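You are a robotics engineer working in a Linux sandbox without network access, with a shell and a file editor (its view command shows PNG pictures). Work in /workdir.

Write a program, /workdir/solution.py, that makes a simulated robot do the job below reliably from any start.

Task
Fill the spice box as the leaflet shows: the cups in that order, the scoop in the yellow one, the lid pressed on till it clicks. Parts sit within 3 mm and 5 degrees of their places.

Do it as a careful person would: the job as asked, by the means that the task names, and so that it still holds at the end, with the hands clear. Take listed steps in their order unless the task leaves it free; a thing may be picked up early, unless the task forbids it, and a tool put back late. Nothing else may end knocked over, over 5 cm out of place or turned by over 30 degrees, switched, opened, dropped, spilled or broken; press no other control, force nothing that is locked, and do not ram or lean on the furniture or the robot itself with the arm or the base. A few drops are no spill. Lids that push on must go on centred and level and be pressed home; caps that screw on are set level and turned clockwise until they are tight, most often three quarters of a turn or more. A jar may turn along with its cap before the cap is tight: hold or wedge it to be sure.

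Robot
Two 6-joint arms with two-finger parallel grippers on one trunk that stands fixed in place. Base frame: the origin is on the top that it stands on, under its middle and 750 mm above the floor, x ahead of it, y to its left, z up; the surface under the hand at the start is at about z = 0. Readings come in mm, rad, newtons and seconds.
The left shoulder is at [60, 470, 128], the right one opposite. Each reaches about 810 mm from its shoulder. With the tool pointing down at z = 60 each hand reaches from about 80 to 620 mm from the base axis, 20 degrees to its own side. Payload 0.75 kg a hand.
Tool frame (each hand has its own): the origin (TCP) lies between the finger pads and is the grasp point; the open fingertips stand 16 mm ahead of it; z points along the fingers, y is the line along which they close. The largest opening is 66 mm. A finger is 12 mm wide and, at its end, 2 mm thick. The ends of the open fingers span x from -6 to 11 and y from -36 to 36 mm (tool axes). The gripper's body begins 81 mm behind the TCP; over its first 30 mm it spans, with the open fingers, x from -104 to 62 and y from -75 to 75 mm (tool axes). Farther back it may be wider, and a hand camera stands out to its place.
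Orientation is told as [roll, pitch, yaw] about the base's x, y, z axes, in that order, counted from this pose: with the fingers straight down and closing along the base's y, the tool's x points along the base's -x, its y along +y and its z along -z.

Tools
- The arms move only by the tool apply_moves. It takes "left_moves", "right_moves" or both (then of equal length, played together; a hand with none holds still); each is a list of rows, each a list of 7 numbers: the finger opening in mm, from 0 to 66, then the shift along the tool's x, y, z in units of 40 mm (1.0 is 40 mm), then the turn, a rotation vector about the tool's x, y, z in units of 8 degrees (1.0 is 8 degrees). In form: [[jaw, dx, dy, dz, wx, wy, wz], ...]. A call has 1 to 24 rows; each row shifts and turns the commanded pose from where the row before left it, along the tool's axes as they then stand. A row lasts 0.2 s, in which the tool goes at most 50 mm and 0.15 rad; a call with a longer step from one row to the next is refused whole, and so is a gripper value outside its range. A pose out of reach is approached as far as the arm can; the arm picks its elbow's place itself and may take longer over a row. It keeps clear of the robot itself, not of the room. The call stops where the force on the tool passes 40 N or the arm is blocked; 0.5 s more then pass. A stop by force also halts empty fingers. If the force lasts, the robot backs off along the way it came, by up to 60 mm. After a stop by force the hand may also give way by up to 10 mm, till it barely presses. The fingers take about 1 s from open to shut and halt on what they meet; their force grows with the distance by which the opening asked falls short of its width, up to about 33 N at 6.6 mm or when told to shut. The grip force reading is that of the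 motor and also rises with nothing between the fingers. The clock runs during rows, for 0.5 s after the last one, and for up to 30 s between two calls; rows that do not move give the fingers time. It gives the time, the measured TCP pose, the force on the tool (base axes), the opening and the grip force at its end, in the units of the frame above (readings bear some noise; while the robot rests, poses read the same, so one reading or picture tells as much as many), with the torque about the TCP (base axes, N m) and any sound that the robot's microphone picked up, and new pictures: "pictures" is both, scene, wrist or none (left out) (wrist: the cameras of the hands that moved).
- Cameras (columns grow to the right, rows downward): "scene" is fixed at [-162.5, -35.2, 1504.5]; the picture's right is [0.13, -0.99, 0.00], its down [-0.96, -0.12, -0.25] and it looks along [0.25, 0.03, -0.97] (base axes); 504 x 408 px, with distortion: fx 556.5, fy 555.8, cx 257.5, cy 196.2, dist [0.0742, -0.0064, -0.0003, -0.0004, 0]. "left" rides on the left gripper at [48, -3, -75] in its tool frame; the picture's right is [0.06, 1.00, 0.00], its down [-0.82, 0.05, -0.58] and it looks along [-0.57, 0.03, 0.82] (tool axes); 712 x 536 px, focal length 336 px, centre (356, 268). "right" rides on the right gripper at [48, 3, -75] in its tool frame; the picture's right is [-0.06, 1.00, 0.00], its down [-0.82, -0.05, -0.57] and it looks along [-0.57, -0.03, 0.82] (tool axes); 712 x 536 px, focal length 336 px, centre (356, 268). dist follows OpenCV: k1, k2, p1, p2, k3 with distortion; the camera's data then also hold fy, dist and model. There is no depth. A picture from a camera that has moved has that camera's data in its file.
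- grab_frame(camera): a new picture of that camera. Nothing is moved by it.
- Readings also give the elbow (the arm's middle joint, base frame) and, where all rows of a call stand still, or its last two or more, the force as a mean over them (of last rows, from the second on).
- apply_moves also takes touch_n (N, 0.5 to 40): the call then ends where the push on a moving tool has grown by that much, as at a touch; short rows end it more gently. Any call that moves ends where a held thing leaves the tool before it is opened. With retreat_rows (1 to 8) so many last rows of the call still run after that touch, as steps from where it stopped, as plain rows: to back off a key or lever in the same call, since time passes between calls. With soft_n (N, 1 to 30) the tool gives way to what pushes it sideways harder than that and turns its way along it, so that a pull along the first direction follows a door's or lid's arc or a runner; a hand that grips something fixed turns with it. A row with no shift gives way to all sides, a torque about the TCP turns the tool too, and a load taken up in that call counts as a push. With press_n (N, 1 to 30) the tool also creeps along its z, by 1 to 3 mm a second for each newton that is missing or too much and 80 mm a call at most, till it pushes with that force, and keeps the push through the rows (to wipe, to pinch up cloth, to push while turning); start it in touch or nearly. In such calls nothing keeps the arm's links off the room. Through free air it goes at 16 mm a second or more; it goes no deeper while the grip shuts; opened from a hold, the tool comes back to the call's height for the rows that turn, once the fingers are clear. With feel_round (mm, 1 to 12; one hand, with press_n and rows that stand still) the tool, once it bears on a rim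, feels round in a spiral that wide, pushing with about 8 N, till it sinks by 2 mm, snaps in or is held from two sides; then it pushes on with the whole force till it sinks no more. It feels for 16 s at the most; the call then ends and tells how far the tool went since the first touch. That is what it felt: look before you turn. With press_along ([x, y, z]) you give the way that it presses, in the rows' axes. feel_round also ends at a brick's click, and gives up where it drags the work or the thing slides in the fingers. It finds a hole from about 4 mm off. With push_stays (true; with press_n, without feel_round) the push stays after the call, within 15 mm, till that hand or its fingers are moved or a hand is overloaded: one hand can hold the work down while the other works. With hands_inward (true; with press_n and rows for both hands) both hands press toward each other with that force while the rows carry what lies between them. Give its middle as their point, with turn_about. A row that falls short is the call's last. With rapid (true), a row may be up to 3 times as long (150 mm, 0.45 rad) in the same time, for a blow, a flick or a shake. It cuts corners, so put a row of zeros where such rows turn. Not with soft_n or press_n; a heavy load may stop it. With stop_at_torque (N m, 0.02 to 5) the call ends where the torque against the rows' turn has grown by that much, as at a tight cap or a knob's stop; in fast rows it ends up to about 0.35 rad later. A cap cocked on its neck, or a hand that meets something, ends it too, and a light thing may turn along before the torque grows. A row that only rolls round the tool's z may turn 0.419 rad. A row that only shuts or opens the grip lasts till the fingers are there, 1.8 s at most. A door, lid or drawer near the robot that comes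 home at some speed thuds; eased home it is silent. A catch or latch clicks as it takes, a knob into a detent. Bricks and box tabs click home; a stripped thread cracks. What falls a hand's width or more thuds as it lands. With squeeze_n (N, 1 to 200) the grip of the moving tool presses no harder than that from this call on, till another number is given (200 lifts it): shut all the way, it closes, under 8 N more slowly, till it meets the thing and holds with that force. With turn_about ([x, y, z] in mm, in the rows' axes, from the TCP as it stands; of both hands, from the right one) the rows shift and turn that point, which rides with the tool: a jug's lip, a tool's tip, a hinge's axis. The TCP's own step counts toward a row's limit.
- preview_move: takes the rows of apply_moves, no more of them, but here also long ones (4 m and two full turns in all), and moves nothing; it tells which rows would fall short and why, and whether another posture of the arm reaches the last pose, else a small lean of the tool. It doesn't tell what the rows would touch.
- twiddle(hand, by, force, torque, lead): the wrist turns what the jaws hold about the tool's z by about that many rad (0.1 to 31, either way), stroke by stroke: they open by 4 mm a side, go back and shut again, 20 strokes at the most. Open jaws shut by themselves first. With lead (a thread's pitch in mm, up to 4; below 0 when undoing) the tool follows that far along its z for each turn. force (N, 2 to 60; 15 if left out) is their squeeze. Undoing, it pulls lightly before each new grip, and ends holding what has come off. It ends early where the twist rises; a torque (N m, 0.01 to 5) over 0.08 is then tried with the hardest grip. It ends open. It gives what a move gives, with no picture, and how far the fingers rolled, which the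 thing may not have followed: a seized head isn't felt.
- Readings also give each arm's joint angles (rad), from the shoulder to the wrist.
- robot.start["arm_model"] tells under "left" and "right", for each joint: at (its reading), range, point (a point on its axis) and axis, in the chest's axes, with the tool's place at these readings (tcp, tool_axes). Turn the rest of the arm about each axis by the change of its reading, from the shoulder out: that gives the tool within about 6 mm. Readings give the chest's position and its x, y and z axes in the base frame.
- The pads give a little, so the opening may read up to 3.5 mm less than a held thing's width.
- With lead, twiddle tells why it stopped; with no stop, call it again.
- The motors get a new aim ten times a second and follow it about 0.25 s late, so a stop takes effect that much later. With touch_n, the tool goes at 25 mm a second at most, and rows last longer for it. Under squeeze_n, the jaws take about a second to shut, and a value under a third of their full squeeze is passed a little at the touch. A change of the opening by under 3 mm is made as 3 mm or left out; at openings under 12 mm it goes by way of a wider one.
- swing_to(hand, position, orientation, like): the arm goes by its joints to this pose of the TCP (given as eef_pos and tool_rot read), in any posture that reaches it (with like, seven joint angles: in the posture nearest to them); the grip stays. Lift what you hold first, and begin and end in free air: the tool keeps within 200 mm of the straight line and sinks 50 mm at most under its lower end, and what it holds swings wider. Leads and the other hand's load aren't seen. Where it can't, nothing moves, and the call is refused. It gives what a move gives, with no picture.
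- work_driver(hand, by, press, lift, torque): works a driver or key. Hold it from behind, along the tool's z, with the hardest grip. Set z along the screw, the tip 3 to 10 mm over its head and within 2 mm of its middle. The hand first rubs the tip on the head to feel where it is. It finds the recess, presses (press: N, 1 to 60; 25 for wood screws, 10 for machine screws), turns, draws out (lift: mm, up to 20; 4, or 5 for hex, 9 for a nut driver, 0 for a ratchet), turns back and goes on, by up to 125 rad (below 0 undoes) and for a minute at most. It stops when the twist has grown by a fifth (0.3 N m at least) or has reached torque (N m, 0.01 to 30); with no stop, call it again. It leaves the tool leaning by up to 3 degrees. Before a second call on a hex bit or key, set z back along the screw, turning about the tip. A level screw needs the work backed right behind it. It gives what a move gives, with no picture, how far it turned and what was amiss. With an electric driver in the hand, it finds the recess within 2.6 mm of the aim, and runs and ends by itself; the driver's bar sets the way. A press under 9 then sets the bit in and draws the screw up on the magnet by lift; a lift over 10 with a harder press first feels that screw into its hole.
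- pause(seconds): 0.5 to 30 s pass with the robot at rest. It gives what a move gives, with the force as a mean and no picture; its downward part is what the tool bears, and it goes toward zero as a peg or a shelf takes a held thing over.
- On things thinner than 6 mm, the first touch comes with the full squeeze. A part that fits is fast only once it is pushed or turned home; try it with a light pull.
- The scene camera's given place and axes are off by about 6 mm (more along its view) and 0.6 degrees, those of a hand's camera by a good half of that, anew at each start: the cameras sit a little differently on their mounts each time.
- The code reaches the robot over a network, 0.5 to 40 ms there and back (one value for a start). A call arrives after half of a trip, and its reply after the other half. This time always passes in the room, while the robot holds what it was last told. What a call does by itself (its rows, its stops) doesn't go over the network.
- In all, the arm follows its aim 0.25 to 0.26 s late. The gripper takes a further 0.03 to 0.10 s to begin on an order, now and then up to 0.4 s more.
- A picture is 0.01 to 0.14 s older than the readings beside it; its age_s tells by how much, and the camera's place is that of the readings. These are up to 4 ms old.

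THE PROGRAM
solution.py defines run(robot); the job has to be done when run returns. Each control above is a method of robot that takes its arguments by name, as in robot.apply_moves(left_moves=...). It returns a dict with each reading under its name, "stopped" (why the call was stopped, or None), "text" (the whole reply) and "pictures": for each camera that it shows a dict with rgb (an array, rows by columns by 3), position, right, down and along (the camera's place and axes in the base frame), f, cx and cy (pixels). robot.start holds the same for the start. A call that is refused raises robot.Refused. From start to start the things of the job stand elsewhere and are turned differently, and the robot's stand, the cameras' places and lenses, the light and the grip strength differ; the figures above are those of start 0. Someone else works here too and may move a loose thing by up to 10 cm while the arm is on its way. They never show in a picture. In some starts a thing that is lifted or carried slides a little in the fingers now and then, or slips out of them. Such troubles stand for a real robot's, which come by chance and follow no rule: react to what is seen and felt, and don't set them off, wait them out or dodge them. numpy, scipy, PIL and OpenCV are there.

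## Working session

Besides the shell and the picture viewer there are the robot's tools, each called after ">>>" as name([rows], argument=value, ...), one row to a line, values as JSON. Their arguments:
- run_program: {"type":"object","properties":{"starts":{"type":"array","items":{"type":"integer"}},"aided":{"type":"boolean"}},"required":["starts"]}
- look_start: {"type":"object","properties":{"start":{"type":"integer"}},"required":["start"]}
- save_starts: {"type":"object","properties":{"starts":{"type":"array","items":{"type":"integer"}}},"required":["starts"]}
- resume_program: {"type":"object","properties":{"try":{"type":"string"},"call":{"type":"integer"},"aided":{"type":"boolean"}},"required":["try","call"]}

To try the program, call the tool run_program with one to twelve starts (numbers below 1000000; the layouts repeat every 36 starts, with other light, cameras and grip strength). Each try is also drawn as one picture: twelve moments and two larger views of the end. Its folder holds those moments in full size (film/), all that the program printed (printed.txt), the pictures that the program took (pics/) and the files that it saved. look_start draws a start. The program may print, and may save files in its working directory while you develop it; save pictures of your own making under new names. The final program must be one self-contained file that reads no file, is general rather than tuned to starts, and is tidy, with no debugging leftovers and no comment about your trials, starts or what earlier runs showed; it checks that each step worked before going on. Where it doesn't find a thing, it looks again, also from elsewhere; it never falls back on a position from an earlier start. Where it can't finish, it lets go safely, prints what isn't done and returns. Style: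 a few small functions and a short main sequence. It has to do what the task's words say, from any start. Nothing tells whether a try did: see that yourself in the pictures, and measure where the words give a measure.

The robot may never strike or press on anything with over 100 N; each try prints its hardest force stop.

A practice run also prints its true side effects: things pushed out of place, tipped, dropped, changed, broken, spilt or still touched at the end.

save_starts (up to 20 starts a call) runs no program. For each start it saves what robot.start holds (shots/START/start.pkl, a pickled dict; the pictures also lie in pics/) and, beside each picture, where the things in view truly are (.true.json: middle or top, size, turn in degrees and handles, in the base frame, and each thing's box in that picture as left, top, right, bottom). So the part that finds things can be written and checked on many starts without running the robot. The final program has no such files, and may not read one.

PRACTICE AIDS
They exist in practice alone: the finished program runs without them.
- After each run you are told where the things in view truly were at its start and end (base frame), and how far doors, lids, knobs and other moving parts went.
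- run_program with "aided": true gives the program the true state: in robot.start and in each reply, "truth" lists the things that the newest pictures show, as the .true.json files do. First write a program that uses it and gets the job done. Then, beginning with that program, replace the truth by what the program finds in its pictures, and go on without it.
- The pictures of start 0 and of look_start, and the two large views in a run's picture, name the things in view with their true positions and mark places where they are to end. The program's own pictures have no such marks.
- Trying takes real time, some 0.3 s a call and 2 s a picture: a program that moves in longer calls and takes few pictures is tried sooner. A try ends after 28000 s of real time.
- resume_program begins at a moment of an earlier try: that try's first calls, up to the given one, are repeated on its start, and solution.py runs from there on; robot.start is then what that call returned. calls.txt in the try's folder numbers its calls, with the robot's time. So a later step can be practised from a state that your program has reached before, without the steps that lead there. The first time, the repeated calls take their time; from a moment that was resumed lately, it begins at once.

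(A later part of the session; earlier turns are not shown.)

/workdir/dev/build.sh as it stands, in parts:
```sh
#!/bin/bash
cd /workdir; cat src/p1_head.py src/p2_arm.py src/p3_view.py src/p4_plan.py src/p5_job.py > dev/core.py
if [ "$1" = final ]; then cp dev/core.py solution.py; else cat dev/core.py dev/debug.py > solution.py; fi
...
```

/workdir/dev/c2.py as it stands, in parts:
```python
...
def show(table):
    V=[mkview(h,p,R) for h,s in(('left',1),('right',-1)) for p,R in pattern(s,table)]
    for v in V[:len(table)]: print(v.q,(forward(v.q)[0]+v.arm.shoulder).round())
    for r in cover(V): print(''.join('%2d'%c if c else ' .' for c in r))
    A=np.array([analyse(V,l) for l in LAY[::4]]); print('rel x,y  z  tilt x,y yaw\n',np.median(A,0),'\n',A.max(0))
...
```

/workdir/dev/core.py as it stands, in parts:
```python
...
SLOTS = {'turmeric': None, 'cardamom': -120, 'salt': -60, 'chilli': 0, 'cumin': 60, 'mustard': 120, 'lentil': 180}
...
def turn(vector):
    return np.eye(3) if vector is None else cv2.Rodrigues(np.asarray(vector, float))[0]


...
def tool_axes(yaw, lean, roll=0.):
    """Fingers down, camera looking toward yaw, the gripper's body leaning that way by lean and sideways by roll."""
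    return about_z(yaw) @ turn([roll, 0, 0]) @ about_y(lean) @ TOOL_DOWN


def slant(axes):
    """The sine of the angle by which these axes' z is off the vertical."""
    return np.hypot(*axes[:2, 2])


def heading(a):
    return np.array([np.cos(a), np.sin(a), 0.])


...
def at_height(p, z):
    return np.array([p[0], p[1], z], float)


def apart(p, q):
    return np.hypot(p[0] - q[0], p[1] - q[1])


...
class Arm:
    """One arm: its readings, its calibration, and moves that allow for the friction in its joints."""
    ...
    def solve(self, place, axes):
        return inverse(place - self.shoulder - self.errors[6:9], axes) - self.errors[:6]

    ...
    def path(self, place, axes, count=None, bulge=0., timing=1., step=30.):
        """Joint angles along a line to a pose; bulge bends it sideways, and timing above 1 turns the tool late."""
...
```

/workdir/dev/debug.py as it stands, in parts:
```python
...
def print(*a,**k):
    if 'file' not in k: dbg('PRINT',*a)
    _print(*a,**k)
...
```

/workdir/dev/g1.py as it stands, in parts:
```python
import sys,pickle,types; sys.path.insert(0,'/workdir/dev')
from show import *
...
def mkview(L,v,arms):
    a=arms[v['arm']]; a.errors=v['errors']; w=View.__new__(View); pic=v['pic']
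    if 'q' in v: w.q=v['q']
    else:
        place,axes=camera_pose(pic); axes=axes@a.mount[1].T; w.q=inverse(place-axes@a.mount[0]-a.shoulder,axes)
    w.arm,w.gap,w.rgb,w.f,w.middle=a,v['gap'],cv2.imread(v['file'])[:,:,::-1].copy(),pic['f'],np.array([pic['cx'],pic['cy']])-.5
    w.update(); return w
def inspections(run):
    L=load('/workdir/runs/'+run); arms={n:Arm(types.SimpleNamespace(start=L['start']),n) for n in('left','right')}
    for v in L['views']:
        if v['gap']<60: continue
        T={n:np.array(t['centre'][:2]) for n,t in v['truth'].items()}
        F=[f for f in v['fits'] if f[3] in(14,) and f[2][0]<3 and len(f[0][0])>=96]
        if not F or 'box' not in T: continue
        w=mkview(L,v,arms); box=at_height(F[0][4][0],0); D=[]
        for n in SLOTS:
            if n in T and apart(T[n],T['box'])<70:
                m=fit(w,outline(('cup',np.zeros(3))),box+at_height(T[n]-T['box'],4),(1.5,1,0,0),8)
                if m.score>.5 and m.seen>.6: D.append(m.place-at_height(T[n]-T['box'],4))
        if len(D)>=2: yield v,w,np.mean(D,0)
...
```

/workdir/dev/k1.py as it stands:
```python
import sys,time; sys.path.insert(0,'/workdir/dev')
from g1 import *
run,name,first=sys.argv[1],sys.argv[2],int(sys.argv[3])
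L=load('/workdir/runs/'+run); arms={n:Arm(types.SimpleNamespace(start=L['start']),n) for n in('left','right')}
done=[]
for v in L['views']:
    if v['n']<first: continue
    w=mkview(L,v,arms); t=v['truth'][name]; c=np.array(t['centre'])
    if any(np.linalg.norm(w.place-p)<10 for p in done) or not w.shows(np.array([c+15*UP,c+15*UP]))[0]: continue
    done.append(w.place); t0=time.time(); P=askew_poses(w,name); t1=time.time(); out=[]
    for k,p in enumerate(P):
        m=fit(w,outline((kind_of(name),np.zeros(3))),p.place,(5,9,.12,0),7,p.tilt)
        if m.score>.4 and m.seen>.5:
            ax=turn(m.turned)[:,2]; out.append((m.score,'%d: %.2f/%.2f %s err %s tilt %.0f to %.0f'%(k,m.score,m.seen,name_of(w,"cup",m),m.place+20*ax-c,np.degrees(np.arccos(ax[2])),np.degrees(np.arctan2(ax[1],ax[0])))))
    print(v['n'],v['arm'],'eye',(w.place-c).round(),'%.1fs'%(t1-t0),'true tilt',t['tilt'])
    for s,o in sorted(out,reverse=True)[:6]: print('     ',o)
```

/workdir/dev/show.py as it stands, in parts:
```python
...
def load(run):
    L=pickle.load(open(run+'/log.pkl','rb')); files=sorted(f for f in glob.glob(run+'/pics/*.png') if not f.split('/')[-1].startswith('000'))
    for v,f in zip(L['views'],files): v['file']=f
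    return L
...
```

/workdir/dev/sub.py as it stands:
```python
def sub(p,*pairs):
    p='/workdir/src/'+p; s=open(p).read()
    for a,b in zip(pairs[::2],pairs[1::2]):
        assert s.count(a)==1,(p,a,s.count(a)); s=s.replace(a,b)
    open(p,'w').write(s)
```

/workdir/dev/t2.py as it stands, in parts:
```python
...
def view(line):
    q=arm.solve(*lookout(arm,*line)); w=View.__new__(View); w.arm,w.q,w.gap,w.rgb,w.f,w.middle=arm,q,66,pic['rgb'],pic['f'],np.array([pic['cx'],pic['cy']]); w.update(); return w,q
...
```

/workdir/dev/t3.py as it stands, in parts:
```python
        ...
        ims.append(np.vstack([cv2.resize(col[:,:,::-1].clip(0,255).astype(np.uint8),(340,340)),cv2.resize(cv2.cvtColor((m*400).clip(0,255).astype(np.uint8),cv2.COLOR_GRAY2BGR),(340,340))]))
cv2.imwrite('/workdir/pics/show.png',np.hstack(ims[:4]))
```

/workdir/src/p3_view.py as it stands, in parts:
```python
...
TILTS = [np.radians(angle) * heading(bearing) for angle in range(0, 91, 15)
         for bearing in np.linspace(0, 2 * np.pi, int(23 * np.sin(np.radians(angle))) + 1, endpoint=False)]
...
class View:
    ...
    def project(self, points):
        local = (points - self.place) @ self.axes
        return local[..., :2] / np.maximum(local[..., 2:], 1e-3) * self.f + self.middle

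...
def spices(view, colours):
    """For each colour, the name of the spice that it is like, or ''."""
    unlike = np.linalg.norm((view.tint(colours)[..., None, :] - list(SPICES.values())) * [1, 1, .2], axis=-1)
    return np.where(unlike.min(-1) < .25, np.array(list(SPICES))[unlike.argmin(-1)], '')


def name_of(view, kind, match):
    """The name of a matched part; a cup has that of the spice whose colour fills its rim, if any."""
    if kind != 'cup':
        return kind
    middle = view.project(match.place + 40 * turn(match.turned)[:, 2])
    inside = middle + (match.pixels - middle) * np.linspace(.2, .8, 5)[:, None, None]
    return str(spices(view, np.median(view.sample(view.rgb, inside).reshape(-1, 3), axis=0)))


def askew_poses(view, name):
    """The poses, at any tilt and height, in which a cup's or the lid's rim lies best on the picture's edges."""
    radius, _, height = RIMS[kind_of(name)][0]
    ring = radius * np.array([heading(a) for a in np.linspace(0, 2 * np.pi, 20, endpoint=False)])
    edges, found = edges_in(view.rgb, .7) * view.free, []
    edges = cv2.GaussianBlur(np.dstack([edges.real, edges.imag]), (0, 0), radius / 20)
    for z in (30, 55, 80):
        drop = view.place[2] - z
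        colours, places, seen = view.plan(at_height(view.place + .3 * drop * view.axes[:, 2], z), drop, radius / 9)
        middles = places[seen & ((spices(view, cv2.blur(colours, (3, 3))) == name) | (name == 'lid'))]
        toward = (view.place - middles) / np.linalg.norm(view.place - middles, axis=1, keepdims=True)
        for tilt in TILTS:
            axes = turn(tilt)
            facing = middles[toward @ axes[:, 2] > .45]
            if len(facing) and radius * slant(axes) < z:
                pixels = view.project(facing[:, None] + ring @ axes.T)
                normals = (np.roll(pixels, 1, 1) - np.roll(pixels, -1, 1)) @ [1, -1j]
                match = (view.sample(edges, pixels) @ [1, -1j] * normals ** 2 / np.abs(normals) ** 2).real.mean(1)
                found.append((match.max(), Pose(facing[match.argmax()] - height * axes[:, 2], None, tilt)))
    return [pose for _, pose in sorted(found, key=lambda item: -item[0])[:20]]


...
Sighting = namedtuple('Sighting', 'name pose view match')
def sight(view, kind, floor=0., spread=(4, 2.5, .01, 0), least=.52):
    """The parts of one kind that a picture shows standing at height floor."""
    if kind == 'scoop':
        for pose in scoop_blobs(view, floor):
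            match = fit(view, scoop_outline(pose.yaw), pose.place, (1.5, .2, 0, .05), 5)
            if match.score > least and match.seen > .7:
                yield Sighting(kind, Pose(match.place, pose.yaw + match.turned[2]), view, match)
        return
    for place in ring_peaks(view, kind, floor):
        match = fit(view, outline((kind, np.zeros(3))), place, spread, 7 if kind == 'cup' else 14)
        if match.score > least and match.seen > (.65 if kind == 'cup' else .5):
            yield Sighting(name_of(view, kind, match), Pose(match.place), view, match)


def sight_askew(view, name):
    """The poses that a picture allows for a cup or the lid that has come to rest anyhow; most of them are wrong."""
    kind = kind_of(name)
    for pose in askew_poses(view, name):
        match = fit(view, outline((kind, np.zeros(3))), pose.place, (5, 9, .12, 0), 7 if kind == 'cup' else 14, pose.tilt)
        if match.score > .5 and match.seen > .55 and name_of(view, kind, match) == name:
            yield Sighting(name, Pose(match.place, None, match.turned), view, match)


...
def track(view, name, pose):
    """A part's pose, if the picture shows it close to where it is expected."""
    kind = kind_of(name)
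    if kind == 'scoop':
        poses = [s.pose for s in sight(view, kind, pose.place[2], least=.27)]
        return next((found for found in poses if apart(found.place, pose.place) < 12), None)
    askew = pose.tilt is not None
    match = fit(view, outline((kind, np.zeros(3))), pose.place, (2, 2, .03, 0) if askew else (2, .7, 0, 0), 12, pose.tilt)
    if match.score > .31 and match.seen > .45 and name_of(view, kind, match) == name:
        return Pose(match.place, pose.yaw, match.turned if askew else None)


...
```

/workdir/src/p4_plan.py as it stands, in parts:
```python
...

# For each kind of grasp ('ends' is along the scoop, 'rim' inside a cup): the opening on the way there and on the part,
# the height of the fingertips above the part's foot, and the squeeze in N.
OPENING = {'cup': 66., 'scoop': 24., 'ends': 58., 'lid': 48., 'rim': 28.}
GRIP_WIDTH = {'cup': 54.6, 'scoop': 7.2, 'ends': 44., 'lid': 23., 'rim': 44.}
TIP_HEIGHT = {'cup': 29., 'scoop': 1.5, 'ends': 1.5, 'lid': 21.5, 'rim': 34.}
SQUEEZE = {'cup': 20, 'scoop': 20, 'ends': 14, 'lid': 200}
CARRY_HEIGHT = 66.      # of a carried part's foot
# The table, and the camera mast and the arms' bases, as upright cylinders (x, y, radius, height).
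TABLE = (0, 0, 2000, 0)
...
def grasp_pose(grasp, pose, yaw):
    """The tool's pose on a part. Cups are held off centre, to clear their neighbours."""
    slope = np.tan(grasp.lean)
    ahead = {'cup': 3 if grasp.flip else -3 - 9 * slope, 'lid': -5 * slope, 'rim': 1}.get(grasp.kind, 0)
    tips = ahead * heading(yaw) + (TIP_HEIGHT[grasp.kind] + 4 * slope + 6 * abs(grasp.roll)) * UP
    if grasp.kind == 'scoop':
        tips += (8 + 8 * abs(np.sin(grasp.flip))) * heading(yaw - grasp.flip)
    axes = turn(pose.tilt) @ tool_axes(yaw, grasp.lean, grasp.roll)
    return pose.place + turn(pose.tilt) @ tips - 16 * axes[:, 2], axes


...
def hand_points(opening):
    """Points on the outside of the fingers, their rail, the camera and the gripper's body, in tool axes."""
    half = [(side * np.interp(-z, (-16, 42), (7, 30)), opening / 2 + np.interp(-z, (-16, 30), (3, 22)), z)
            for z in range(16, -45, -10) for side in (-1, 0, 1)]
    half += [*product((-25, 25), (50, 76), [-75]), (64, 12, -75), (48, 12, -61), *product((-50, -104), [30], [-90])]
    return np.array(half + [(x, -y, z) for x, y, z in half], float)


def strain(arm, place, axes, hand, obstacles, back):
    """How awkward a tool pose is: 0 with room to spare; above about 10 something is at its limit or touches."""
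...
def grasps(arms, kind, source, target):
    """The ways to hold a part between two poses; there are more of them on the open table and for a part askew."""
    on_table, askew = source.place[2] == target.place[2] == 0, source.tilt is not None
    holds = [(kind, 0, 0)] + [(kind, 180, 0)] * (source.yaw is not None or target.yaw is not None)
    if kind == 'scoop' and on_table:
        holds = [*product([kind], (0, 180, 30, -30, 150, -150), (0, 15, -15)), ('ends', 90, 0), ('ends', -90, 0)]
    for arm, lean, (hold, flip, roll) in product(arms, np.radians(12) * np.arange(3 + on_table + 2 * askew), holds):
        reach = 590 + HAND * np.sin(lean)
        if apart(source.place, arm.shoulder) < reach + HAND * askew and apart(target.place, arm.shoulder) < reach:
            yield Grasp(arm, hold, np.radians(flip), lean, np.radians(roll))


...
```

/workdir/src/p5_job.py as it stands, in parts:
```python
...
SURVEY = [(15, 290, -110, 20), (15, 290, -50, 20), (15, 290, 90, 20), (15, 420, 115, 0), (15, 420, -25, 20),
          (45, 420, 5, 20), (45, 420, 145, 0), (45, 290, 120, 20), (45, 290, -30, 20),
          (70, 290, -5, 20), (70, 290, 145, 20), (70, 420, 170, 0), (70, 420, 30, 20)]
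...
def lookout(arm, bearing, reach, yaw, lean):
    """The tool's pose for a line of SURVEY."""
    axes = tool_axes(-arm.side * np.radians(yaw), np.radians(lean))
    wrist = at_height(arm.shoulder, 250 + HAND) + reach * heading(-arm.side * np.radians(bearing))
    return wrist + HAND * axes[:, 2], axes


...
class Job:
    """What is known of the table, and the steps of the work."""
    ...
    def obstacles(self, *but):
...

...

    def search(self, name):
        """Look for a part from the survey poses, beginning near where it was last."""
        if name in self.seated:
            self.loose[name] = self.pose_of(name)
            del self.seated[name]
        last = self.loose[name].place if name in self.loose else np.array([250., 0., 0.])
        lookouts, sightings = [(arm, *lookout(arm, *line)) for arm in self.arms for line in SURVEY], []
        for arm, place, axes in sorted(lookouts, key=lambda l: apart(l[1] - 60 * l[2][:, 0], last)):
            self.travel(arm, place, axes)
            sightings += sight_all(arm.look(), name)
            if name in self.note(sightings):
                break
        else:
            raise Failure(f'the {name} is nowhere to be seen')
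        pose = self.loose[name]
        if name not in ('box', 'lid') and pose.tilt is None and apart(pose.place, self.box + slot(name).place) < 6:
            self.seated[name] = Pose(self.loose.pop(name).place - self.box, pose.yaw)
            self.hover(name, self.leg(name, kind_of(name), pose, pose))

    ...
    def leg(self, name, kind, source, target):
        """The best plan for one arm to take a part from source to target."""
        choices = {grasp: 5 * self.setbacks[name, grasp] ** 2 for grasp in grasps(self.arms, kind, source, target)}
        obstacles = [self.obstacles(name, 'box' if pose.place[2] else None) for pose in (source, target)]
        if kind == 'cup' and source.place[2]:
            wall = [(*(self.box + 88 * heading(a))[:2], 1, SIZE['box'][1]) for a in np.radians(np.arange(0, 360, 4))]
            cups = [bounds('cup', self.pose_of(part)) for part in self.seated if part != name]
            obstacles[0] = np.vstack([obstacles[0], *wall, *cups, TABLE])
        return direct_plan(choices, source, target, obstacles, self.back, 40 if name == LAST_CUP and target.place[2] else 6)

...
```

```bash
cd /workdir; for s in 113 115 120 122 123 124; do echo "== $s"; grep -E "DROP|^ *[0-9]+ #[0-9]+ +search |END|PRINT|!! heard" runs/028_start$s/out.txt | sed "s/'name': '[a-z ]*', //; s/'size': [^]]*], //; s/  */ /g" | cut -c1-200; done
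```

```text
== 113
 217 #107 DROP turmeric with 84 to go at 121 mm/s
 220 #108 PRINT turmeric: test drop
 244 #120 search turmeric [271.8 6.9 4. ] None TRUE {'centre': [272.0, 8.0, 24.0], 'yaw': 66.0, 'tilt': 0, 'foot_top_z': [4.0, 44.0]}
 320 #176 search cardamom [137.7 155.5 0. ] None TRUE {'centre': [138.0, 154.0, 20.0], 'yaw': -175.0, 'tilt': 0, 'foot_top_z': [0.0, 40.0]}
 484 #290 DROP chilli with 104 to go at 125 mm/s
 488 #291 PRINT chilli: test drop
 495 #297 search chilli [351.7 106.1 0. ] None TRUE {'centre': [351.0, 106.0, 20.0], 'yaw': 147.0, 'tilt': 0, 'foot_top_z': [0.0, 40.0]}
 567 #341 DROP cumin with 111 to go at 116 mm/s
 570 #342 PRINT cumin: test drop
 577 #348 search cumin [291.6 148.6 0. ] None TRUE {'centre': [293.0, 149.0, 20.0], 'yaw': 146.0, 'tilt': 0, 'foot_top_z': [0.0, 40.0]}
 681 #428 DROP lentil with 3 to go at 17 mm/s
 685 #429 PRINT lentil: test drop
 719 #445 search lentil [253.3 -23.5 4. ] None TRUE {'centre': [255.0, -24.0, 24.0], 'yaw': -151.0, 'tilt': 0, 'foot_top_z': [4.0, 44.0]}
 807 #509 PRINT lentil: the turmeric is not in its place
 839 #523 search turmeric [308.8 -27.8 4. ] None TRUE {'centre': [310.0, -28.0, 24.0], 'yaw': -12.0, 'tilt': 0, 'foot_top_z': [4.0, 44.0]}
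 895 #560 DROP scoop with 112 to go at 122 mm/s
 898 #561 PRINT scoop: test drop
 908 #568 search scoop [193.9 -45. 0. ] None TRUE {'centre': [195.0, -45.0, 5.0], 'yaw': -98.0, 'tilt': 0, 'foot_top_z': [0.0, 11.0]}
1138 #708 !! heard snap
1148 #713 END turm[0. 0. 0.] card[-0.4 -1.4 0. ] salt[ 0.4 -0.4 0. ] chil[-0.2 1. 0. ] cumi[-0.6 0.4 0. ] must[-1.4 -0.6 0. ] lent[ 0.2 -0. 0. ] scoo[-1. 0. 0.] yaw -90 lid[0. 0. 0.]
== 115
 262 #141 DROP cardamom with 7 to go at 19 mm/s
 271 #143 PRINT cardamom: test drop
 289 #153 search cardamom [296.3 -57.3 35.2] [ 53. -28. -6.] TRUE {'centre': [283.0, -69.0, 36.0], 'yaw': 113.0, 'tilt': 58, 'foot_top_z': [-8.0, 80.0]}
 321 #170 PRINT cardamom: the fingers are blocked over the cardamom
 352 #188 PRINT cardamom: the fingers are blocked over the cardamom
 379 #205 PRINT cardamom: the fingers are blocked over the cardamom
 406 #220 PRINT cardamom: the fingers are blocked over the cardamom
 432 #237 PRINT cardamom: the fingers are blocked over the cardamom
 460 #252 PRINT cardamom: the fingers are blocked over the cardamom
 540 #294 PRINT cardamom: stopped in row 8 (right hand): the held thing left the tool; the commanded pose is now the measured one
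 547 #300 search cardamom [ 188.5 -147. 0. ] None TRUE {'centre': [190.0, -148.0, 20.0], 'yaw': -75.0, 'tilt': 0, 'foot_top_z': [0.0, 40.0]}
 784 #472 DROP mustard with 85 to go at 67 mm/s
 791 #474 PRINT mustard: test drop
 804 #481 search mustard [226.7 93.8 0. ] None TRUE {'centre': [227.0, 93.0, 20.0], 'yaw': 176.0, 'tilt': 0, 'foot_top_z': [0.0, 40.0]}
 954 #589 DROP lid with 61 to go at 125 mm/s
 957 #590 PRINT lid: test drop
 976 #600 search lid [ 323.6 -108.6 36.2] [14. 4. 0.] TRUE {'centre': [326.0, -114.0, 54.0], 'yaw': -73.0, 'tilt': 13, 'foot_top_z': [13.0, 94.0]}
1054 #651 !! heard snap
1066 #656 END turm[0. 0. 0.] card[-0.4 0.6 0. ] salt[-0.6 0.6 0. ] chil[0.8 0. 0. ] cumi[-0.6 0.4 0. ] must[-0.4 0.4 0. ] lent[-0.8 -0. 0. ] scoo[ 0. -1. 0.] yaw -90 lid[0. 0. 0.]
== 120
 235 #108 search turmeric [ 116.7 -137.9 0. ] None TRUE {'centre': [117.0, -140.0, 20.0], 'yaw': 23.0, 'tilt': 0, 'foot_top_z': [0.0, 40.0]}
 314 #164 DROP cardamom with 359 to go at 119 mm/s
 317 #165 PRINT cardamom: test drop
 328 #172 search cardamom [385.3 325.4 0. ] None TRUE {'centre': [390.0, 321.0, 20.0], 'yaw': 125.0, 'tilt': 0, 'foot_top_z': [0.0, 40.0]}
 463 #268 DROP chilli with 204 to go at 64 mm/s
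 467 #269 PRINT chilli: test drop
 478 #276 search chilli [267.6 278.5 0. ] None TRUE {'centre': [271.0, 275.0, 20.0], 'yaw': 85.0, 'tilt': 0, 'foot_top_z': [0.0, 40.0]}
 597 #364 DROP mustard with 45 to go at 118 mm/s
 600 #365 PRINT mustard: test drop
 609 #371 search mustard [272.9 193.4 0. ] None TRUE {'centre': [277.0, 190.0, 20.0], 'yaw': 100.0, 'tilt': 0, 'foot_top_z': [0.0, 40.0]}
 726 #456 DROP scoop with 32 to go at 56 mm/s
 733 #458 PRINT scoop: test drop
 762 #472 search scoop [285.1 33.6 31. ] None TRUE {'centre': [286.0, 31.0, 36.0], 'yaw': -37.0, 'tilt': 0, 'foot_top_z': [31.0, 41.0]}
 845 #529 !! heard snap
 858 #535 END turm[ 0. -1. 0.] card[-0.4 -0.4 0. ] salt[-0.6 -0.4 0. ] chil[0.8 0. 0. ] cumi[0.4 1.4 0. ] must[ 0.6 -0.6 0. ] lent[-0.8 -0. 0. ] scoo[-1. 1. 0.] yaw -89 lid[0. 0. 0.]
== 122
 215 #107 DROP turmeric with 62 to go at 107 mm/s
 219 #108 PRINT turmeric: test drop
 480 #221 PRINT Stopped: the turmeric is nowhere to be seen. Not done: turmeric, cardamom, salt, chilli, cumin, mustard, lentil, scoop, lid.
 485 #222 END turm[ 3. -11. 8.]t90
== 123
 209 #105 search turmeric [ 325.3 -403. 0. ] None TRUE {'centre': [328.0, -403.0, 20.0], 'yaw': 33.0, 'tilt': 0, 'foot_top_z': [0.0, 40.0]}
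 310 #181 DROP salt with 53 to go at 92 mm/s
 315 #182 PRINT salt: test drop
 336 #192 search salt [ 268.1 -174.9 4.7] [-9. -2. 0.] TRUE {'centre': [269.0, -171.0, 29.0], 'yaw': -88.0, 'tilt': 158, 'foot_top_z': [-4.0, 62.0]}
 437 #256 PRINT salt: the cup is not as it should be in the fingers
 827 #366 PRINT Stopped: the salt is nowhere to be seen. Not done: salt, chilli, cumin, mustard, lentil, scoop, lid.
 838 #367 END turm[-2. 3. 0.] card[-1.4 -0.4 0. ]
== 124
 214 #106 DROP turmeric with 26 to go at 71 mm/s
 218 #107 PRINT turmeric: test drop
 236 #117 search turmeric [288.7 -38.6 4. ] None TRUE {'centre': [279.0, -39.0, 24.0], 'yaw': 71.0, 'tilt': 0, 'foot_top_z': [4.0, 44.0]}
 432 #251 search chilli [222.8 340.6 0. ] None TRUE {'centre': [214.0, 341.0, 20.0], 'yaw': 45.0, 'tilt': 0, 'foot_top_z': [0.0, 40.0]}
 452 #263 DROP chilli with 9 to go at 33 mm/s
 459 #265 PRINT chilli: test drop
 715 #373 PRINT Stopped: the chilli is nowhere to be seen. Not done: chilli, cumin, mustard, lentil, scoop, lid.
 721 #374 END turm[-4. -1. 0.] card[-1.4 -0.4 0. ] salt[-0.6 0.6 0. ] chil[-5.2 12. 23. ]t37
```

```bash
cd /workdir; cat > dev/k2.py <<'E'
"""k2.py RUN name first count ... : crops round a part in the views after call first"""
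import sys; sys.path.insert(0,'/workdir/dev')
from g1 import *
rows=[]
for run,name,first in zip(*[iter(sys.argv[1:])]*3):
    L=load('/workdir/runs/'+run); arms={n:Arm(types.SimpleNamespace(start=L['start']),n) for n in('left','right')}; ims=[]
    for v in L['views']:
        if v['n']<int(first): continue
        w=mkview(L,v,arms); c=np.array(v['truth'][name]['centre']); u=w.project(c)
        if not(0<u[0]<712 and 0<u[1]<536): continue
        h=int(max(70,w.f*60/np.linalg.norm(w.place-c))); im=cv2.getRectSubPix(w.rgb[:,:,::-1].copy(),(2*h,2*h),tuple(map(float,u))); im=cv2.resize(im,(210,210),interpolation=cv2.INTER_CUBIC)
        cv2.putText(im,'#%d'%v['n'],(3,15),0,.5,(255,0,255),1); ims.append(im)
    ims=(ims+[np.zeros((210,210,3),np.uint8)]*8)[:8]; rows.append(np.hstack(ims))
cv2.imwrite('/workdir/pics/show.png',np.vstack(rows))
E
python3 dev/k2.py 028_start122 turmeric 108 028_start124 chilli 265 028_start123 salt 182 028_start123 salt 258 028_start115 cardamom 143
```

```text
(no output)
```

View /workdir/pics/show.png

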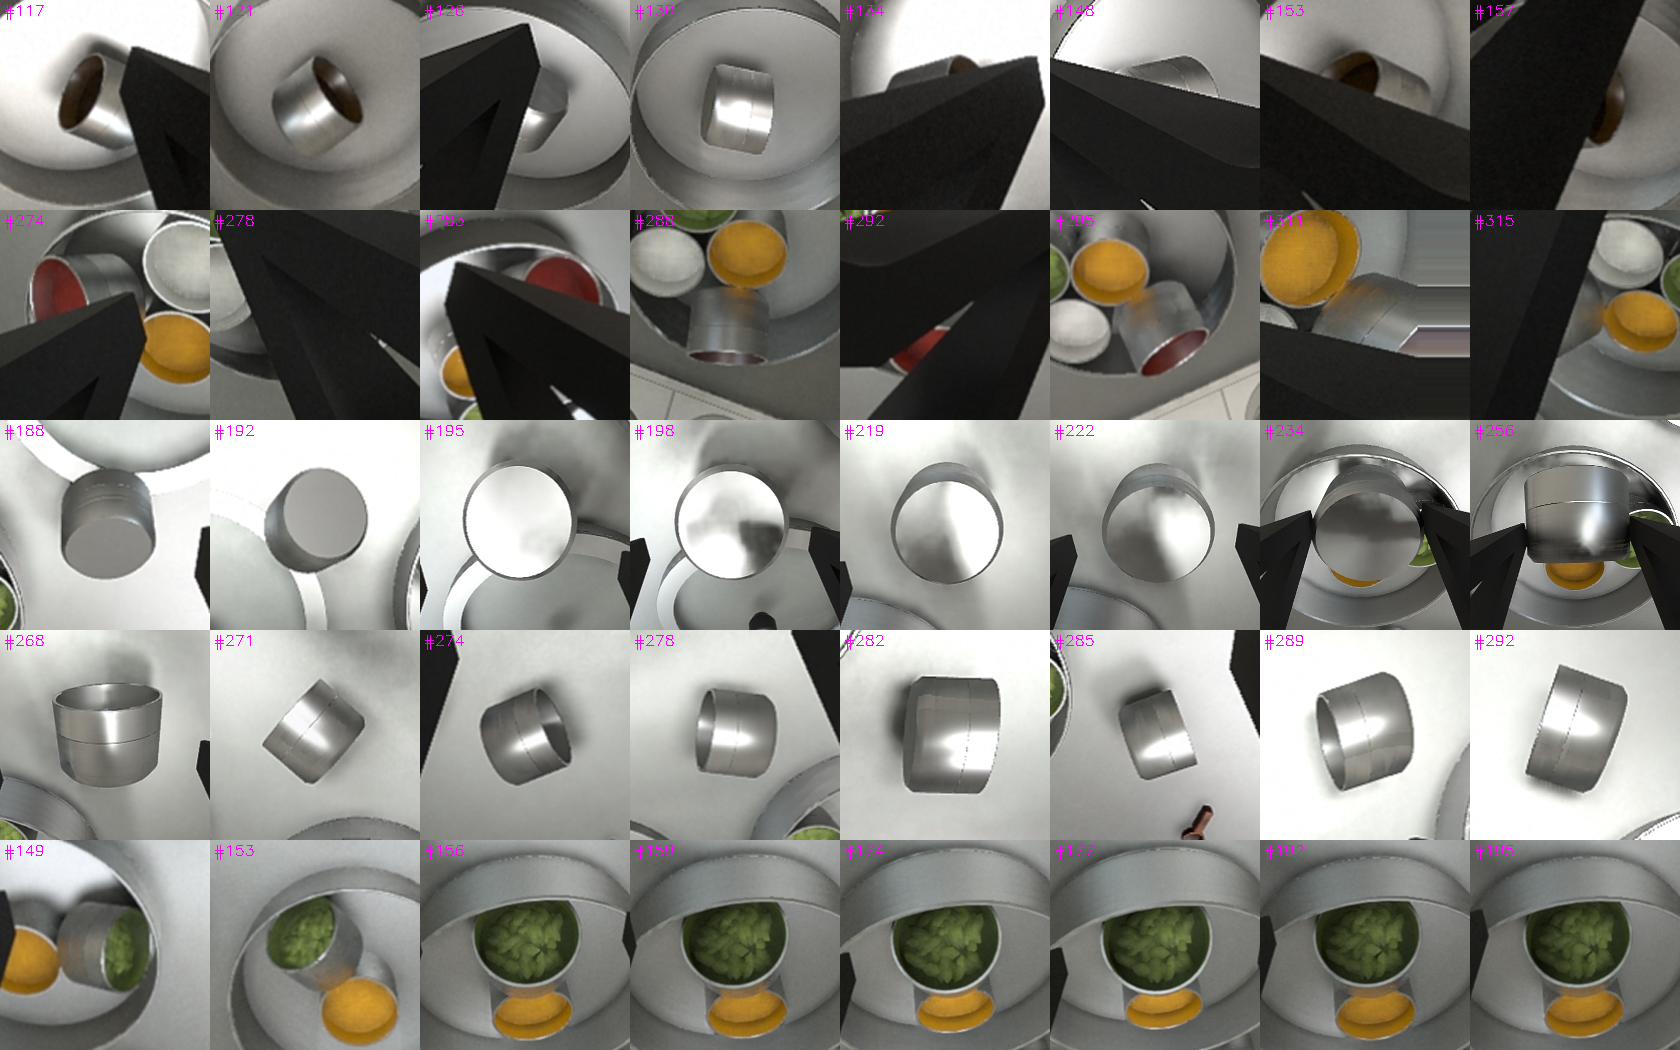

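```bash
cd /workdir; awk '/#153 +search/,/#294/' runs/028_start115/out.txt | cut -c1-190 | grep -vE "look view|note nothing" | awk 'NR<30 || /plan|glide|grip/' | head -80; echo; awk '/#600 +search/,/#640/' runs/028_start115/out.txt | grep -E "plan|glide|grip|note"| cut -c1-190 | head
```

```text
 289 #153   search cardamom [296.3 -57.3  35.2] [ 53. -28.  -6.] TRUE {'name': 'cardamom cup', 'centre': [283.0, -69.0, 36.0], 'size': [56.0, 56.0, 40.0], 'yaw': 113.0, 'tilt': 58, 'foot_top
 289 #153   plan cardamom cost 18.3 right lean 48 flip 0 roll 0 yaws [ 60. 150.] from [296. -57.  35.] to [ 193. -140.    0.]
 289 #153   > approach cardamom
 304 #154    follow  r 12 [ 260.9 -118.2  111.9] e [ 0.5 -0.9  1.9] x [ 2  1  5  2 -6 -1] -++--- F [1.4, 0.9, 3.4]
 305 #156    note box[-0.2  1.3]
 307 #157    follow  r 3 [ 249.9 -120.1  114.1] e [-0.4  0.2  2.6] x [ 0  6  0 -2 -3  2] +-+--+ F [6.0, 9.6, 0.0]
 308 #159    note box[-0.3  0.4]
 310 #160    follow ~ r 2 [271.  -89.7 111.5] e [-2.6 -0.3  0.2] x [ -1  10 -15   1   5  -2] -+-++- F [-5.9, -8.8, -1.4]
 311 #161    follow ~ r 2 [272.9 -84.7 111. ] e [ 1.4  0.  -0.5] x [-1  2 -4  1 -4 -2] -+-++- F [-5.1, -8.5, -1.3]
 312 #162    follow ~ r 2 [273.3 -84.8 104.9] e [ 1.6 -0.4  1.9] x [ 1  3  0 -1 -3  5] -+++-- F [1.1, 3.6, 4.2]
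 313 #163    follow ~ r 2 [272.1 -86.9  98.4] e [-0.8 -0.4  1.5] x [ 1  9 -2  2 -4  1] -+++-- F [0.7, 1.4, 3.9]
 314 #164    follow ~ r 2 [272.7 -85.5  89.9] e [ 0.7 -0.2 -0.6] x [ 1  7 -2  2 -1  1] -+++-- F [0.4, 0.7, 4.9]
 315 #165    follow ~ r 2 [272.6 -85.7  81.8] e [ 0.4 -0.2 -0.2] x [ 2  4  3  3 -5 -6] -+++-- F [1.3, 2.0, 4.0]
 317 #166    follow ~ r 2 [272.4 -85.9  74. ] e [-0.2  0.   0.2] x [ 3  7 -2 -2  1 -3] -+++-- F [0.3, 3.2, 4.3]
 318 #167    follow ~ r 2 [272.9 -85.5  66.7] e [ 0.7 -0.2  0.7] x [ 3  7 -1 -1  1 -3] -+++-- F [1.2, 2.8, 5.1]
 319 #168    follow ~ r 2 [272.6 -84.7  62.1] e [1.3 0.3 3.4] x [ 1 15  0  2  5  2] -+++-- F [1.6, 2.4, 9.1]
 320 #169    follow ~ r 2 [272.9 -83.7  59.8] e [2.3 0.5 5.6] x [ 0 24  5  3  3  6] -++--- F [-0.8, 1.8, 13.4]
 321 #170    follow  r 1 [273.1 -83.5  59.3] e [ 0.3 -0.1 -0.5] x [ 0  0 -2  0  5  5] -++--- F [1.4, 6.0, 5.0]
 321 #170    glide False miss [ 0.9  2.4 12.1] tilt [-0.2 -0.9 -0.6]
 321 #170   PRINT cardamom: the fingers are blocked over the cardamom
 321 #170   plan cardamom cost 21.2 right lean 36 flip 0 roll 0 yaws [ 60. 150.] from [292. -53.  25.] to [ 193. -140.    0.]
 321 #170   > approach cardamom
 333 #171    follow  r 6 [273.4 -86.1 105.3] e [-2.1 -1.5  0.3] x [ 4  7 -9  0  2  2] ----++ F [0.9, 0.0, -6.9]
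 335 #172    follow  r 5 [ 253.9 -118.4  112.8] e [-0.8 -0.8  2.8] x [ 1  8 -1  3 -3 -3] +-+--+ F [7.0, 9.9, -0.6]
 336 #174    note box[0.1 2.5]
 338 #175    follow  r 3 [ 257.8 -115.2  103.6] e [ 0.  -1.3  2. ] x [ 2  3  3  5 -6 -5] -+++-- F [0.8, 1.5, 4.7]
 339 #177    note box[-0.1  1.9]
 341 #178    follow ~ r 2 [271.5 -89.7  99.9] e [-1.8 -0.4 -2.1] x [ 2  4 -6  7  0 -3] -+-++- F [-5.3, -7.8, -1.6]
 342 #179    follow ~ r 2 [271.  -87.2 100.2] e [-0.2  1.3  0.3] x [ 3  4 -4 -5 -4  4] -+-++- F [-5.3, -8.1, -1.0]
 352 #188    glide False miss [0.7 3.  7.9] tilt [-0.4 -0.7 -0.3]
 352 #188   plan cardamom cost 23.7 right lean 48 flip 0 roll 0 yaws [ 60. 150.] from [291. -55.  25.] to [ 193. -140.    0.]
 379 #205    glide False miss [ 1.2  1.5 11.2] tilt [-0.3 -0.6 -0.7]
 379 #205   plan cardamom cost 26.0 right lean 36 flip 0 roll 0 yaws [ 60. 150.] from [291. -57.  25.] to [ 193. -140.    0.]
 406 #220    glide False miss [-0.5  2.3 10.5] tilt [-0.1 -0.7 -0.1]
 406 #220   plan cardamom cost 38.4 right lean 48 flip 0 roll 0 yaws [ 60. 150.] from [290. -59.  26.] to [ 193. -140.    0.]
 432 #237    glide False miss [ 0.1  2.1 12. ] tilt [ 0.1 -0.9 -0.9]
 432 #237   plan cardamom cost 41.4 right lean 36 flip 0 roll 0 yaws [ 60. 150.] from [290. -60.  25.] to [ 193. -140.    0.]
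 460 #252    glide False miss [ 0.1  1.6 10.3] tilt [ 0.4 -0.3 -0.7]
 460 #252   plan cardamom cost 45.4 right lean 0 flip 0 roll 0 yaws [240.  60.] from [289. -61.  25.] to [ 193. -140.    0.]
 498 #270    glide True miss [-0.1  1.   3.9] tilt [ 0.2  0.6 -1.1]
 500 #271   grip (0, 20) gap 53.6 17.3 [270.7 -93.1  56.5] F [0.4, -0.1, 0.5]
 519 #279    glide True miss [0.2 1.7 0.9] tilt [-0.  -0.4  0.1]
 521 #280    grip (66.0,) gap 65.9 0.1 [ 189.4 -144.9   47. ] F [0.2, 1.1, -0.1]
 521 #280   plan cardamom cost 0.0 right lean 0 flip 0 roll 0 yaws [60. 69.] from [ 193. -140.    0.] to [280. -83.   4.]
 536 #292    glide True miss [-0.8 -0.1 -0.8] tilt [-0.4  0.2  0.3]
 537 #293   grip (0, 20) gap 54.7 17.6 [ 190.6 -141.2   44.1] F [0.0, -0.3, 2.9]

 976 #600   plan lid cost 0.4 right lean 0 flip 0 roll 0 yaws [105.  60.] from [ 324. -109.   36.] to [ 222. -210.    0.]
 990 #604    note nothing
 993 #607    note nothing
 995 #608    grip (48.0,) gap 47.5 0.0 [ 325.7 -126.6  127.5] F [3.1, 2.8, -3.3]
1005 #617    glide True miss [-0.2 -0.4 -0. ] tilt [-0.   0.   0.3]
1007 #618   grip (0, 200) gap 23.0 30.1 [ 324.9 -117.9   72.1] F [0.4, 0.3, 5.4]
1018 #624    glide True miss [ 1.7 -0.5  0.5] tilt [-0.2 -0.1  0.6]
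1020 #625    grip (48.0,) gap 48.1 0.1 [ 224.3 -210.7   37.3] F [-1.4, -1.6, -0.1]
1020 #625   plan lid cost 0.0 right lean 0 flip 0 roll 0 yaws [60. 60.] from [ 222. -210.    0.] to [309. -33.  34.]
1024 #627    grip (66,) gap 65.9 0.1 [ 224.5 -212.3  105.3] F [1.3, 3.8, -3.0]
```

```bash
cd /workdir; python3 - <<'E'
import sys,re; sys.path.insert(0,'/workdir/dev')
from sub import sub
sub('p3_view.py',
"""        middles = places[seen & ((spices(view, cv2.blur(colours, (3, 3))) == name) | (name == 'lid'))]
        toward = (view.place - middles) / np.linalg.norm(view.place - middles, axis=1, keepdims=True)
        for tilt in TILTS:
            axes = turn(tilt)
            facing = middles[toward @ axes[:, 2] > .45]
""","""        middles, spice = places[seen], spices(view, cv2.blur(colours, (3, 3))[seen])
        toward = (view.place - middles) / np.linalg.norm(view.place - middles, axis=1, keepdims=True)
        for tilt in TILTS:
            axes = turn(tilt)
            facing = middles[(toward @ axes[:, 2] > .35) & may_be(name, spice, tilt)]
""",
'''def name_of(view, kind, match):
    """The name of a matched part; a cup has that of the spice whose colour fills its rim, if any."""
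    if kind != 'cup':
        return kind
''','''def may_be(name, spice, tilt):
    """Whether a rim that shows this spice can be the named part's; a cup on its side shows only shade."""
    return (spice == name) | (name not in SLOTS or slant(turn(tilt)) > .93)


def spice_in(view, match):
    """The spice whose colour fills a matched rim, or ''."""
''',
"yield Sighting(name_of(view, kind, match), Pose","yield Sighting(spice_in(view, match) if kind == 'cup' else kind, Pose",
"match.seen > .55 and name_of(view, kind, match) == name:","match.seen > .55 and may_be(name, spice_in(view, match), match.turned):",
"match.seen > .45 and name_of(view, kind, match) == name:","match.seen > .45 and may_be(name, spice_in(view, match), match.turned):")
sub('p4_plan.py',
"""# For each kind of grasp ('ends' is along the scoop, 'rim' inside a cup): the opening on the way there and on the part,
# the height of the fingertips above the part's foot, and the squeeze in N.
OPENING = {'cup': 66., 'scoop': 24., 'ends': 58., 'lid': 48., 'rim': 28.}
GRIP_WIDTH = {'cup': 54.6, 'scoop': 7.2, 'ends': 44., 'lid': 23., 'rim': 44.}
TIP_HEIGHT = {'cup': 29., 'scoop': 1.5, 'ends': 1.5, 'lid': 21.5, 'rim': 34.}
SQUEEZE = {'cup': 20, 'scoop': 20, 'ends': 14, 'lid': 200}
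""","""# For each kind of grasp ('body' is round a cup's middle, 'rim' inside it, 'ends' along the scoop): the opening on the
# way there and on the part, the height of the fingertips above the part's foot, and the squeeze in N.
OPENING = {'cup': 66., 'body': 63., 'rim': 28., 'scoop': 24., 'ends': 58., 'lid': 48.}
GRIP_WIDTH = {'cup': 54.6, 'body': 54., 'rim': 44., 'scoop': 7.2, 'ends': 44., 'lid': 23.}
TIP_HEIGHT = {'cup': 29., 'body': 18., 'rim': 34., 'scoop': 1.5, 'ends': 1.5, 'lid': 21.5}
SQUEEZE = {'cup': 20, 'body': 20, 'scoop': 20, 'ends': 14, 'lid': 200}
""",
"""'lid': -5 * slope, 'rim': 1}""","""'body': -5 * slope, 'lid': -5 * slope, 'rim': 1}""",
"""    if kind == 'scoop' and on_table:
""","""    holds += [('body', 0, 0)] * (kind == 'cup' and askew)
    if kind == 'scoop' and on_table:
""")
sub('p5_job.py',
"""        \"\"\"Look for a part from the survey poses, beginning near where it was last.\"\"\"
""","""        \"\"\"Look for a part from all sides of where it was last, then from the survey poses.\"\"\"
""",
"""        lookouts, sightings = [(arm, *lookout(arm, *line)) for arm in self.arms for line in SURVEY], []
        for arm, place, axes in sorted(lookouts, key=lambda l: apart(l[1] - 60 * l[2][:, 0], last)):
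            self.travel""","""        sightings = []
        for arm, place, axes in self.lookouts(last):
            self.travel""",
"""    def search(self, name):
""","""    def lookouts(self, place):
        \"\"\"Arms and poses to look from: those in reach round a place, then those of the survey, nearest first.\"\"\"
        for arm in sorted(self.arms, key=lambda arm: apart(arm.shoulder, place)):
            ring = [(at_height(place, 190) - 145 * heading(yaw), tool_axes(yaw, .35)) for yaw in np.arange(0, 6.2, .63)]
            for tool in sorted(ring, key=lambda tool: arm.solve(*tool)[5]):
                if strain(arm, *tool, hand_points(66), self.obstacles(), self.back) < 2:
                    yield arm, *tool
        survey = [(arm, *lookout(arm, *line)) for arm in self.arms for line in SURVEY]
        yield from sorted(survey, key=lambda l: apart(l[1] - 60 * l[2][:, 0], place))

    def search(self, name):
""",
"""            obstacles[0] = np.vstack([obstacles[0], *wall, *cups, TABLE])
""","""            obstacles = np.vstack([obstacles[0], *wall, *cups, TABLE]), np.vstack([obstacles[1], TABLE])
""")
E
dev/build.sh; sed -i 's/name_of(w,"cup",m)/spice_in(w,m)/' dev/k1.py; (python3 dev/k1.py 028_start122 turmeric 108 > /tmp/a.txt &  python3 dev/k1.py 028_start123 salt 258 > /tmp/b.txt; wait); grep -A3 eye /tmp/a.txt | grep -v '^--'| head -40;  grep -A3 eye /tmp/b.txt | grep -v '^--'| head -44; python3 - <<'E'
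import sys,types; sys.path.insert(0,'/workdir/dev')
from g1 import *
L=load('/workdir/runs/028_start122'); j=Job(types.SimpleNamespace(start=L['start'])); j.back=420
for p in ([310,-25,0],[367,25,0],[310,175,0],[100,0,0],[430,250,0],[50,-320,0],[400,-440,0]):
    R=list(j.lookouts(np.array(p,float)))[:-26]; print(p,[(a.name[0],round(np.degrees(np.arctan2(-x[1,0],-x[0,0])))) for a,_,x in R])
E
```

```text
1242 dev/core.py
121 left eye [-188.  106.  310.] 1.9s true tilt 90
      0: 0.69/1.00 cumin err [ 2.7 -0.3 -3.1] tilt 90 to 104
      1: 0.68/0.81 chilli err [-26.  312.8   2.2] tilt 78 to -128
      2: 0.68/0.81 chilli err [-25.9 312.9   2.1] tilt 78 to -128
130 right eye [-187. -131.  318.] 2.7s true tilt 90
      13: 0.47/1.00 mustard err [-316.6  -26.5   19.3] tilt 78 to -93
      11: 0.45/1.00 salt err [-288.8  -46.3   39.4] tilt 76 to -88
      8: 0.41/1.00 salt err [29.8 21.3 -1.8] tilt 92 to -142
160 left eye [-129.  206.  309.] 2.2s true tilt 90
      0: 0.66/1.00 lentil err [137.8 240.8   2.8] tilt 80 to -172
      1: 0.64/1.00 lentil err [137.8 240.7   2.8] tilt 80 to -173
      4: 0.64/1.00 lentil err [137.9 240.8   2.7] tilt 80 to -172
170 left eye [ -5. 331. 314.] 2.2s true tilt 90
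      4: 0.81/1.00 mustard err [-166.8   88.6   -5.7] tilt 81 to 56
      2: 0.81/1.00 mustard err [-167.    88.3   -6.1] tilt 81 to 56
      8: 0.81/1.00 mustard err [-166.9   88.7   -5.7] tilt 81 to 56
177 right eye [-121. -234.  318.] 2.0s true tilt 90
      10: 0.51/1.00 lentil err [  42.5 -526.6    6.8] tilt 92 to 148
      16: 0.48/1.00  err [  82.2 -528.4  -13.5] tilt 71 to 95
      9: 0.47/1.00 lentil err [  38.2 -474.4   56.6] tilt 85 to 105
181 right eye [  -7. -357.  316.] 2.4s true tilt 90
      0: 0.89/1.00 cardamom err [ -92.3 -122.     0. ] tilt 73 to -70
      2: 0.87/1.00 cardamom err [ -92.2 -122.6    1. ] tilt 74 to -70
      1: 0.86/1.00 cardamom err [ -91.8 -123.3    2.2] tilt 74 to -70
186 left eye [172. 390. 286.] 1.7s true tilt 90
      3: 0.83/1.00 lentil err [114.6 222.4  -5.9] tilt 59 to 72
      2: 0.83/1.00 lentil err [114.7 223.3  -3.8] tilt 60 to 71
      5: 0.82/1.00 lentil err [114.8 223.   -4.5] tilt 59 to 72
192 right eye [ 170. -423.  294.] 2.0s true tilt 90
      19: 0.45/1.00 salt err [ -81.7 -143.    -4. ] tilt 75 to -48
      4: 0.43/1.00 salt err [ -66.9 -162.6   18.6] tilt 86 to -46
      11: 0.41/1.00 salt err [ -49.5 -182.9   41.9] tilt 72 to -43
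268 right eye [-13. -57. 155.] 1.7s true tilt 90
      1: 0.82/0.52 cardamom err [109.1  59.8   6.8] tilt 89 to -137
      8: 0.81/0.52 cardamom err [110.1  61.2   5. ] tilt 89 to -137
      0: 0.81/0.52 cardamom err [108.8  59.2   7.4] tilt 89 to -137
271 right eye [-64.  13. 318.] 7.5s true tilt 90
      6: 0.74/1.00 lentil err [221.9 272.4  14. ] tilt 100 to -138
      1: 0.64/1.00 turmeric err [138.5 103.4   4.2] tilt 69 to -157
      0: 0.63/1.00 turmeric err [137.  102.5   7.4] tilt 69 to -158
274 right eye [  37. -119.  319.] 7.3s true tilt 90
      13: 0.42/1.00 salt err [ -1.8 -19.4  32.1] tilt 27 to 16
      3: 0.40/1.00 salt err [  5.9 -14.4  27.4] tilt 17 to -109
      14: 0.40/1.00 salt err [ 9.3 -3.9 35.1] tilt 48 to -107
278 right eye [-117.  -59.  321.] 7.4s true tilt 90
      0: 0.78/1.00 cardamom err [109.5  50.5   8.7] tilt 74 to -154
      1: 0.78/1.00 cardamom err [108.9  50.4   9.7] tilt 74 to -154
      18: 0.76/1.00 cardamom err [110.5  51.    7.2] tilt 74 to -154
282 right eye [ 60.  43. 295.] 5.4s true tilt 90
      3: 0.84/0.65 cumin err [-30.6 247.5  -0.6] tilt 70 to -65
      1: 0.80/0.62 cumin err [-28.  241.   10.9] tilt 72 to -68
      18: 0.50/0.81 salt err [ 82.5 186.    9.3] tilt 94 to -69
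285 right eye [202. -70. 295.] 5.5s true tilt 90
      2: 0.87/1.00 cardamom err [82.3 53.4  5. ] tilt 59 to -46
      3: 0.86/1.00 cardamom err [81.9 53.8  3.7] tilt 58 to -46
      4: 0.85/1.00 cardamom err [81.9 54.2  3.1] tilt 58 to -47
289 right eye [  0. -90. 320.] 7.8s true tilt 90
      0: 0.74/1.00 turmeric err [130.5 110.1   8.4] tilt 72 to -123
      1: 0.74/1.00 turmeric err [130.  109.4   9.8] tilt 73 to -123
      2: 0.73/1.00 turmeric err [130.4 110.    8.8] tilt 73 to -123
292 right eye [ 78. -48. 317.] 7.2s true tilt 90
      11: 0.61/1.00 mustard err [341.7  51.6  34.9] tilt 33 to -58
      1: 0.60/1.00 cumin err [354.7 -66.8  51.2] tilt 86 to 157
      4: 0.58/1.00 salt err [340.6 162.4  19.9] tilt 47 to -67
295 right eye [ 114. -210.  320.] 6.2s true tilt 90
      5: 0.82/1.00 cardamom err [91.1 60.7 11.5] tilt 79 to -85
      2: 0.81/1.00 cardamom err [91.  61.9 10. ] tilt 79 to -85
      9: 0.81/1.00 cardamom err [91.2 60.9 11.4] tilt 79 to -85
300 left eye [ 56. 217. 294.] 4.3s true tilt 90
      0: 0.84/0.85 cardamom err [95.4 27.   8.1] tilt 65 to 102
      1: 0.67/0.92 cardamom err [96.4 23.4  1.1] tilt 65 to 105
      2: 0.61/0.90 cardamom err [95.7 28.7 11.2] tilt 66 to 107
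311 right eye [ 179. -184.  320.] 6.3s true tilt 90
      5: 0.53/0.73 salt err [ 268.7 -457.9    0.7] tilt 93 to 138
      11: 0.53/0.67 salt err [ 242.8 -428.8   12.3] tilt 30 to 17
      1: 0.53/0.65 salt err [ 265.2 -439.3   24.9] tilt 88 to 136
[310, -25, 0] [('r', 144), ('r', 108), ('r', 72), ('r', 36), ('r', 0), ('r', -35), ('l', 0), ('l', -35), ('l', -71), ('l', -107)]
[367, 25, 0] [('l', 0), ('l', -35), ('l', -71), ('l', -107), ('r', 72), ('r', 36)]
[310, 175, 0] [('l', 108), ('l', 72), ('l', 36), ('l', 0), ('l', -35), ('l', -71), ('l', -107), ('l', -143), ('l', -180)]
[100, 0, 0] [('l', -71), ('l', -107), ('l', -143), ('l', -180), ('l', 144), ('r', -143), ('r', -180), ('r', 144), ('r', 108), ('r', 72)]
[430, 250, 0] [('l', 108), ('l', 72), ('l', 36), ('l', 0), ('l', -35), ('l', -71), ('l', -107), ('l', -143), ('l', -180)]
[50, -320, 0] []
[400, -440, 0] [('r', 144), ('r', 108), ('r', 72), ('r', 36), ('r', 0), ('r', -35), ('r', -71), ('r', -107), ('r', -143)]
```

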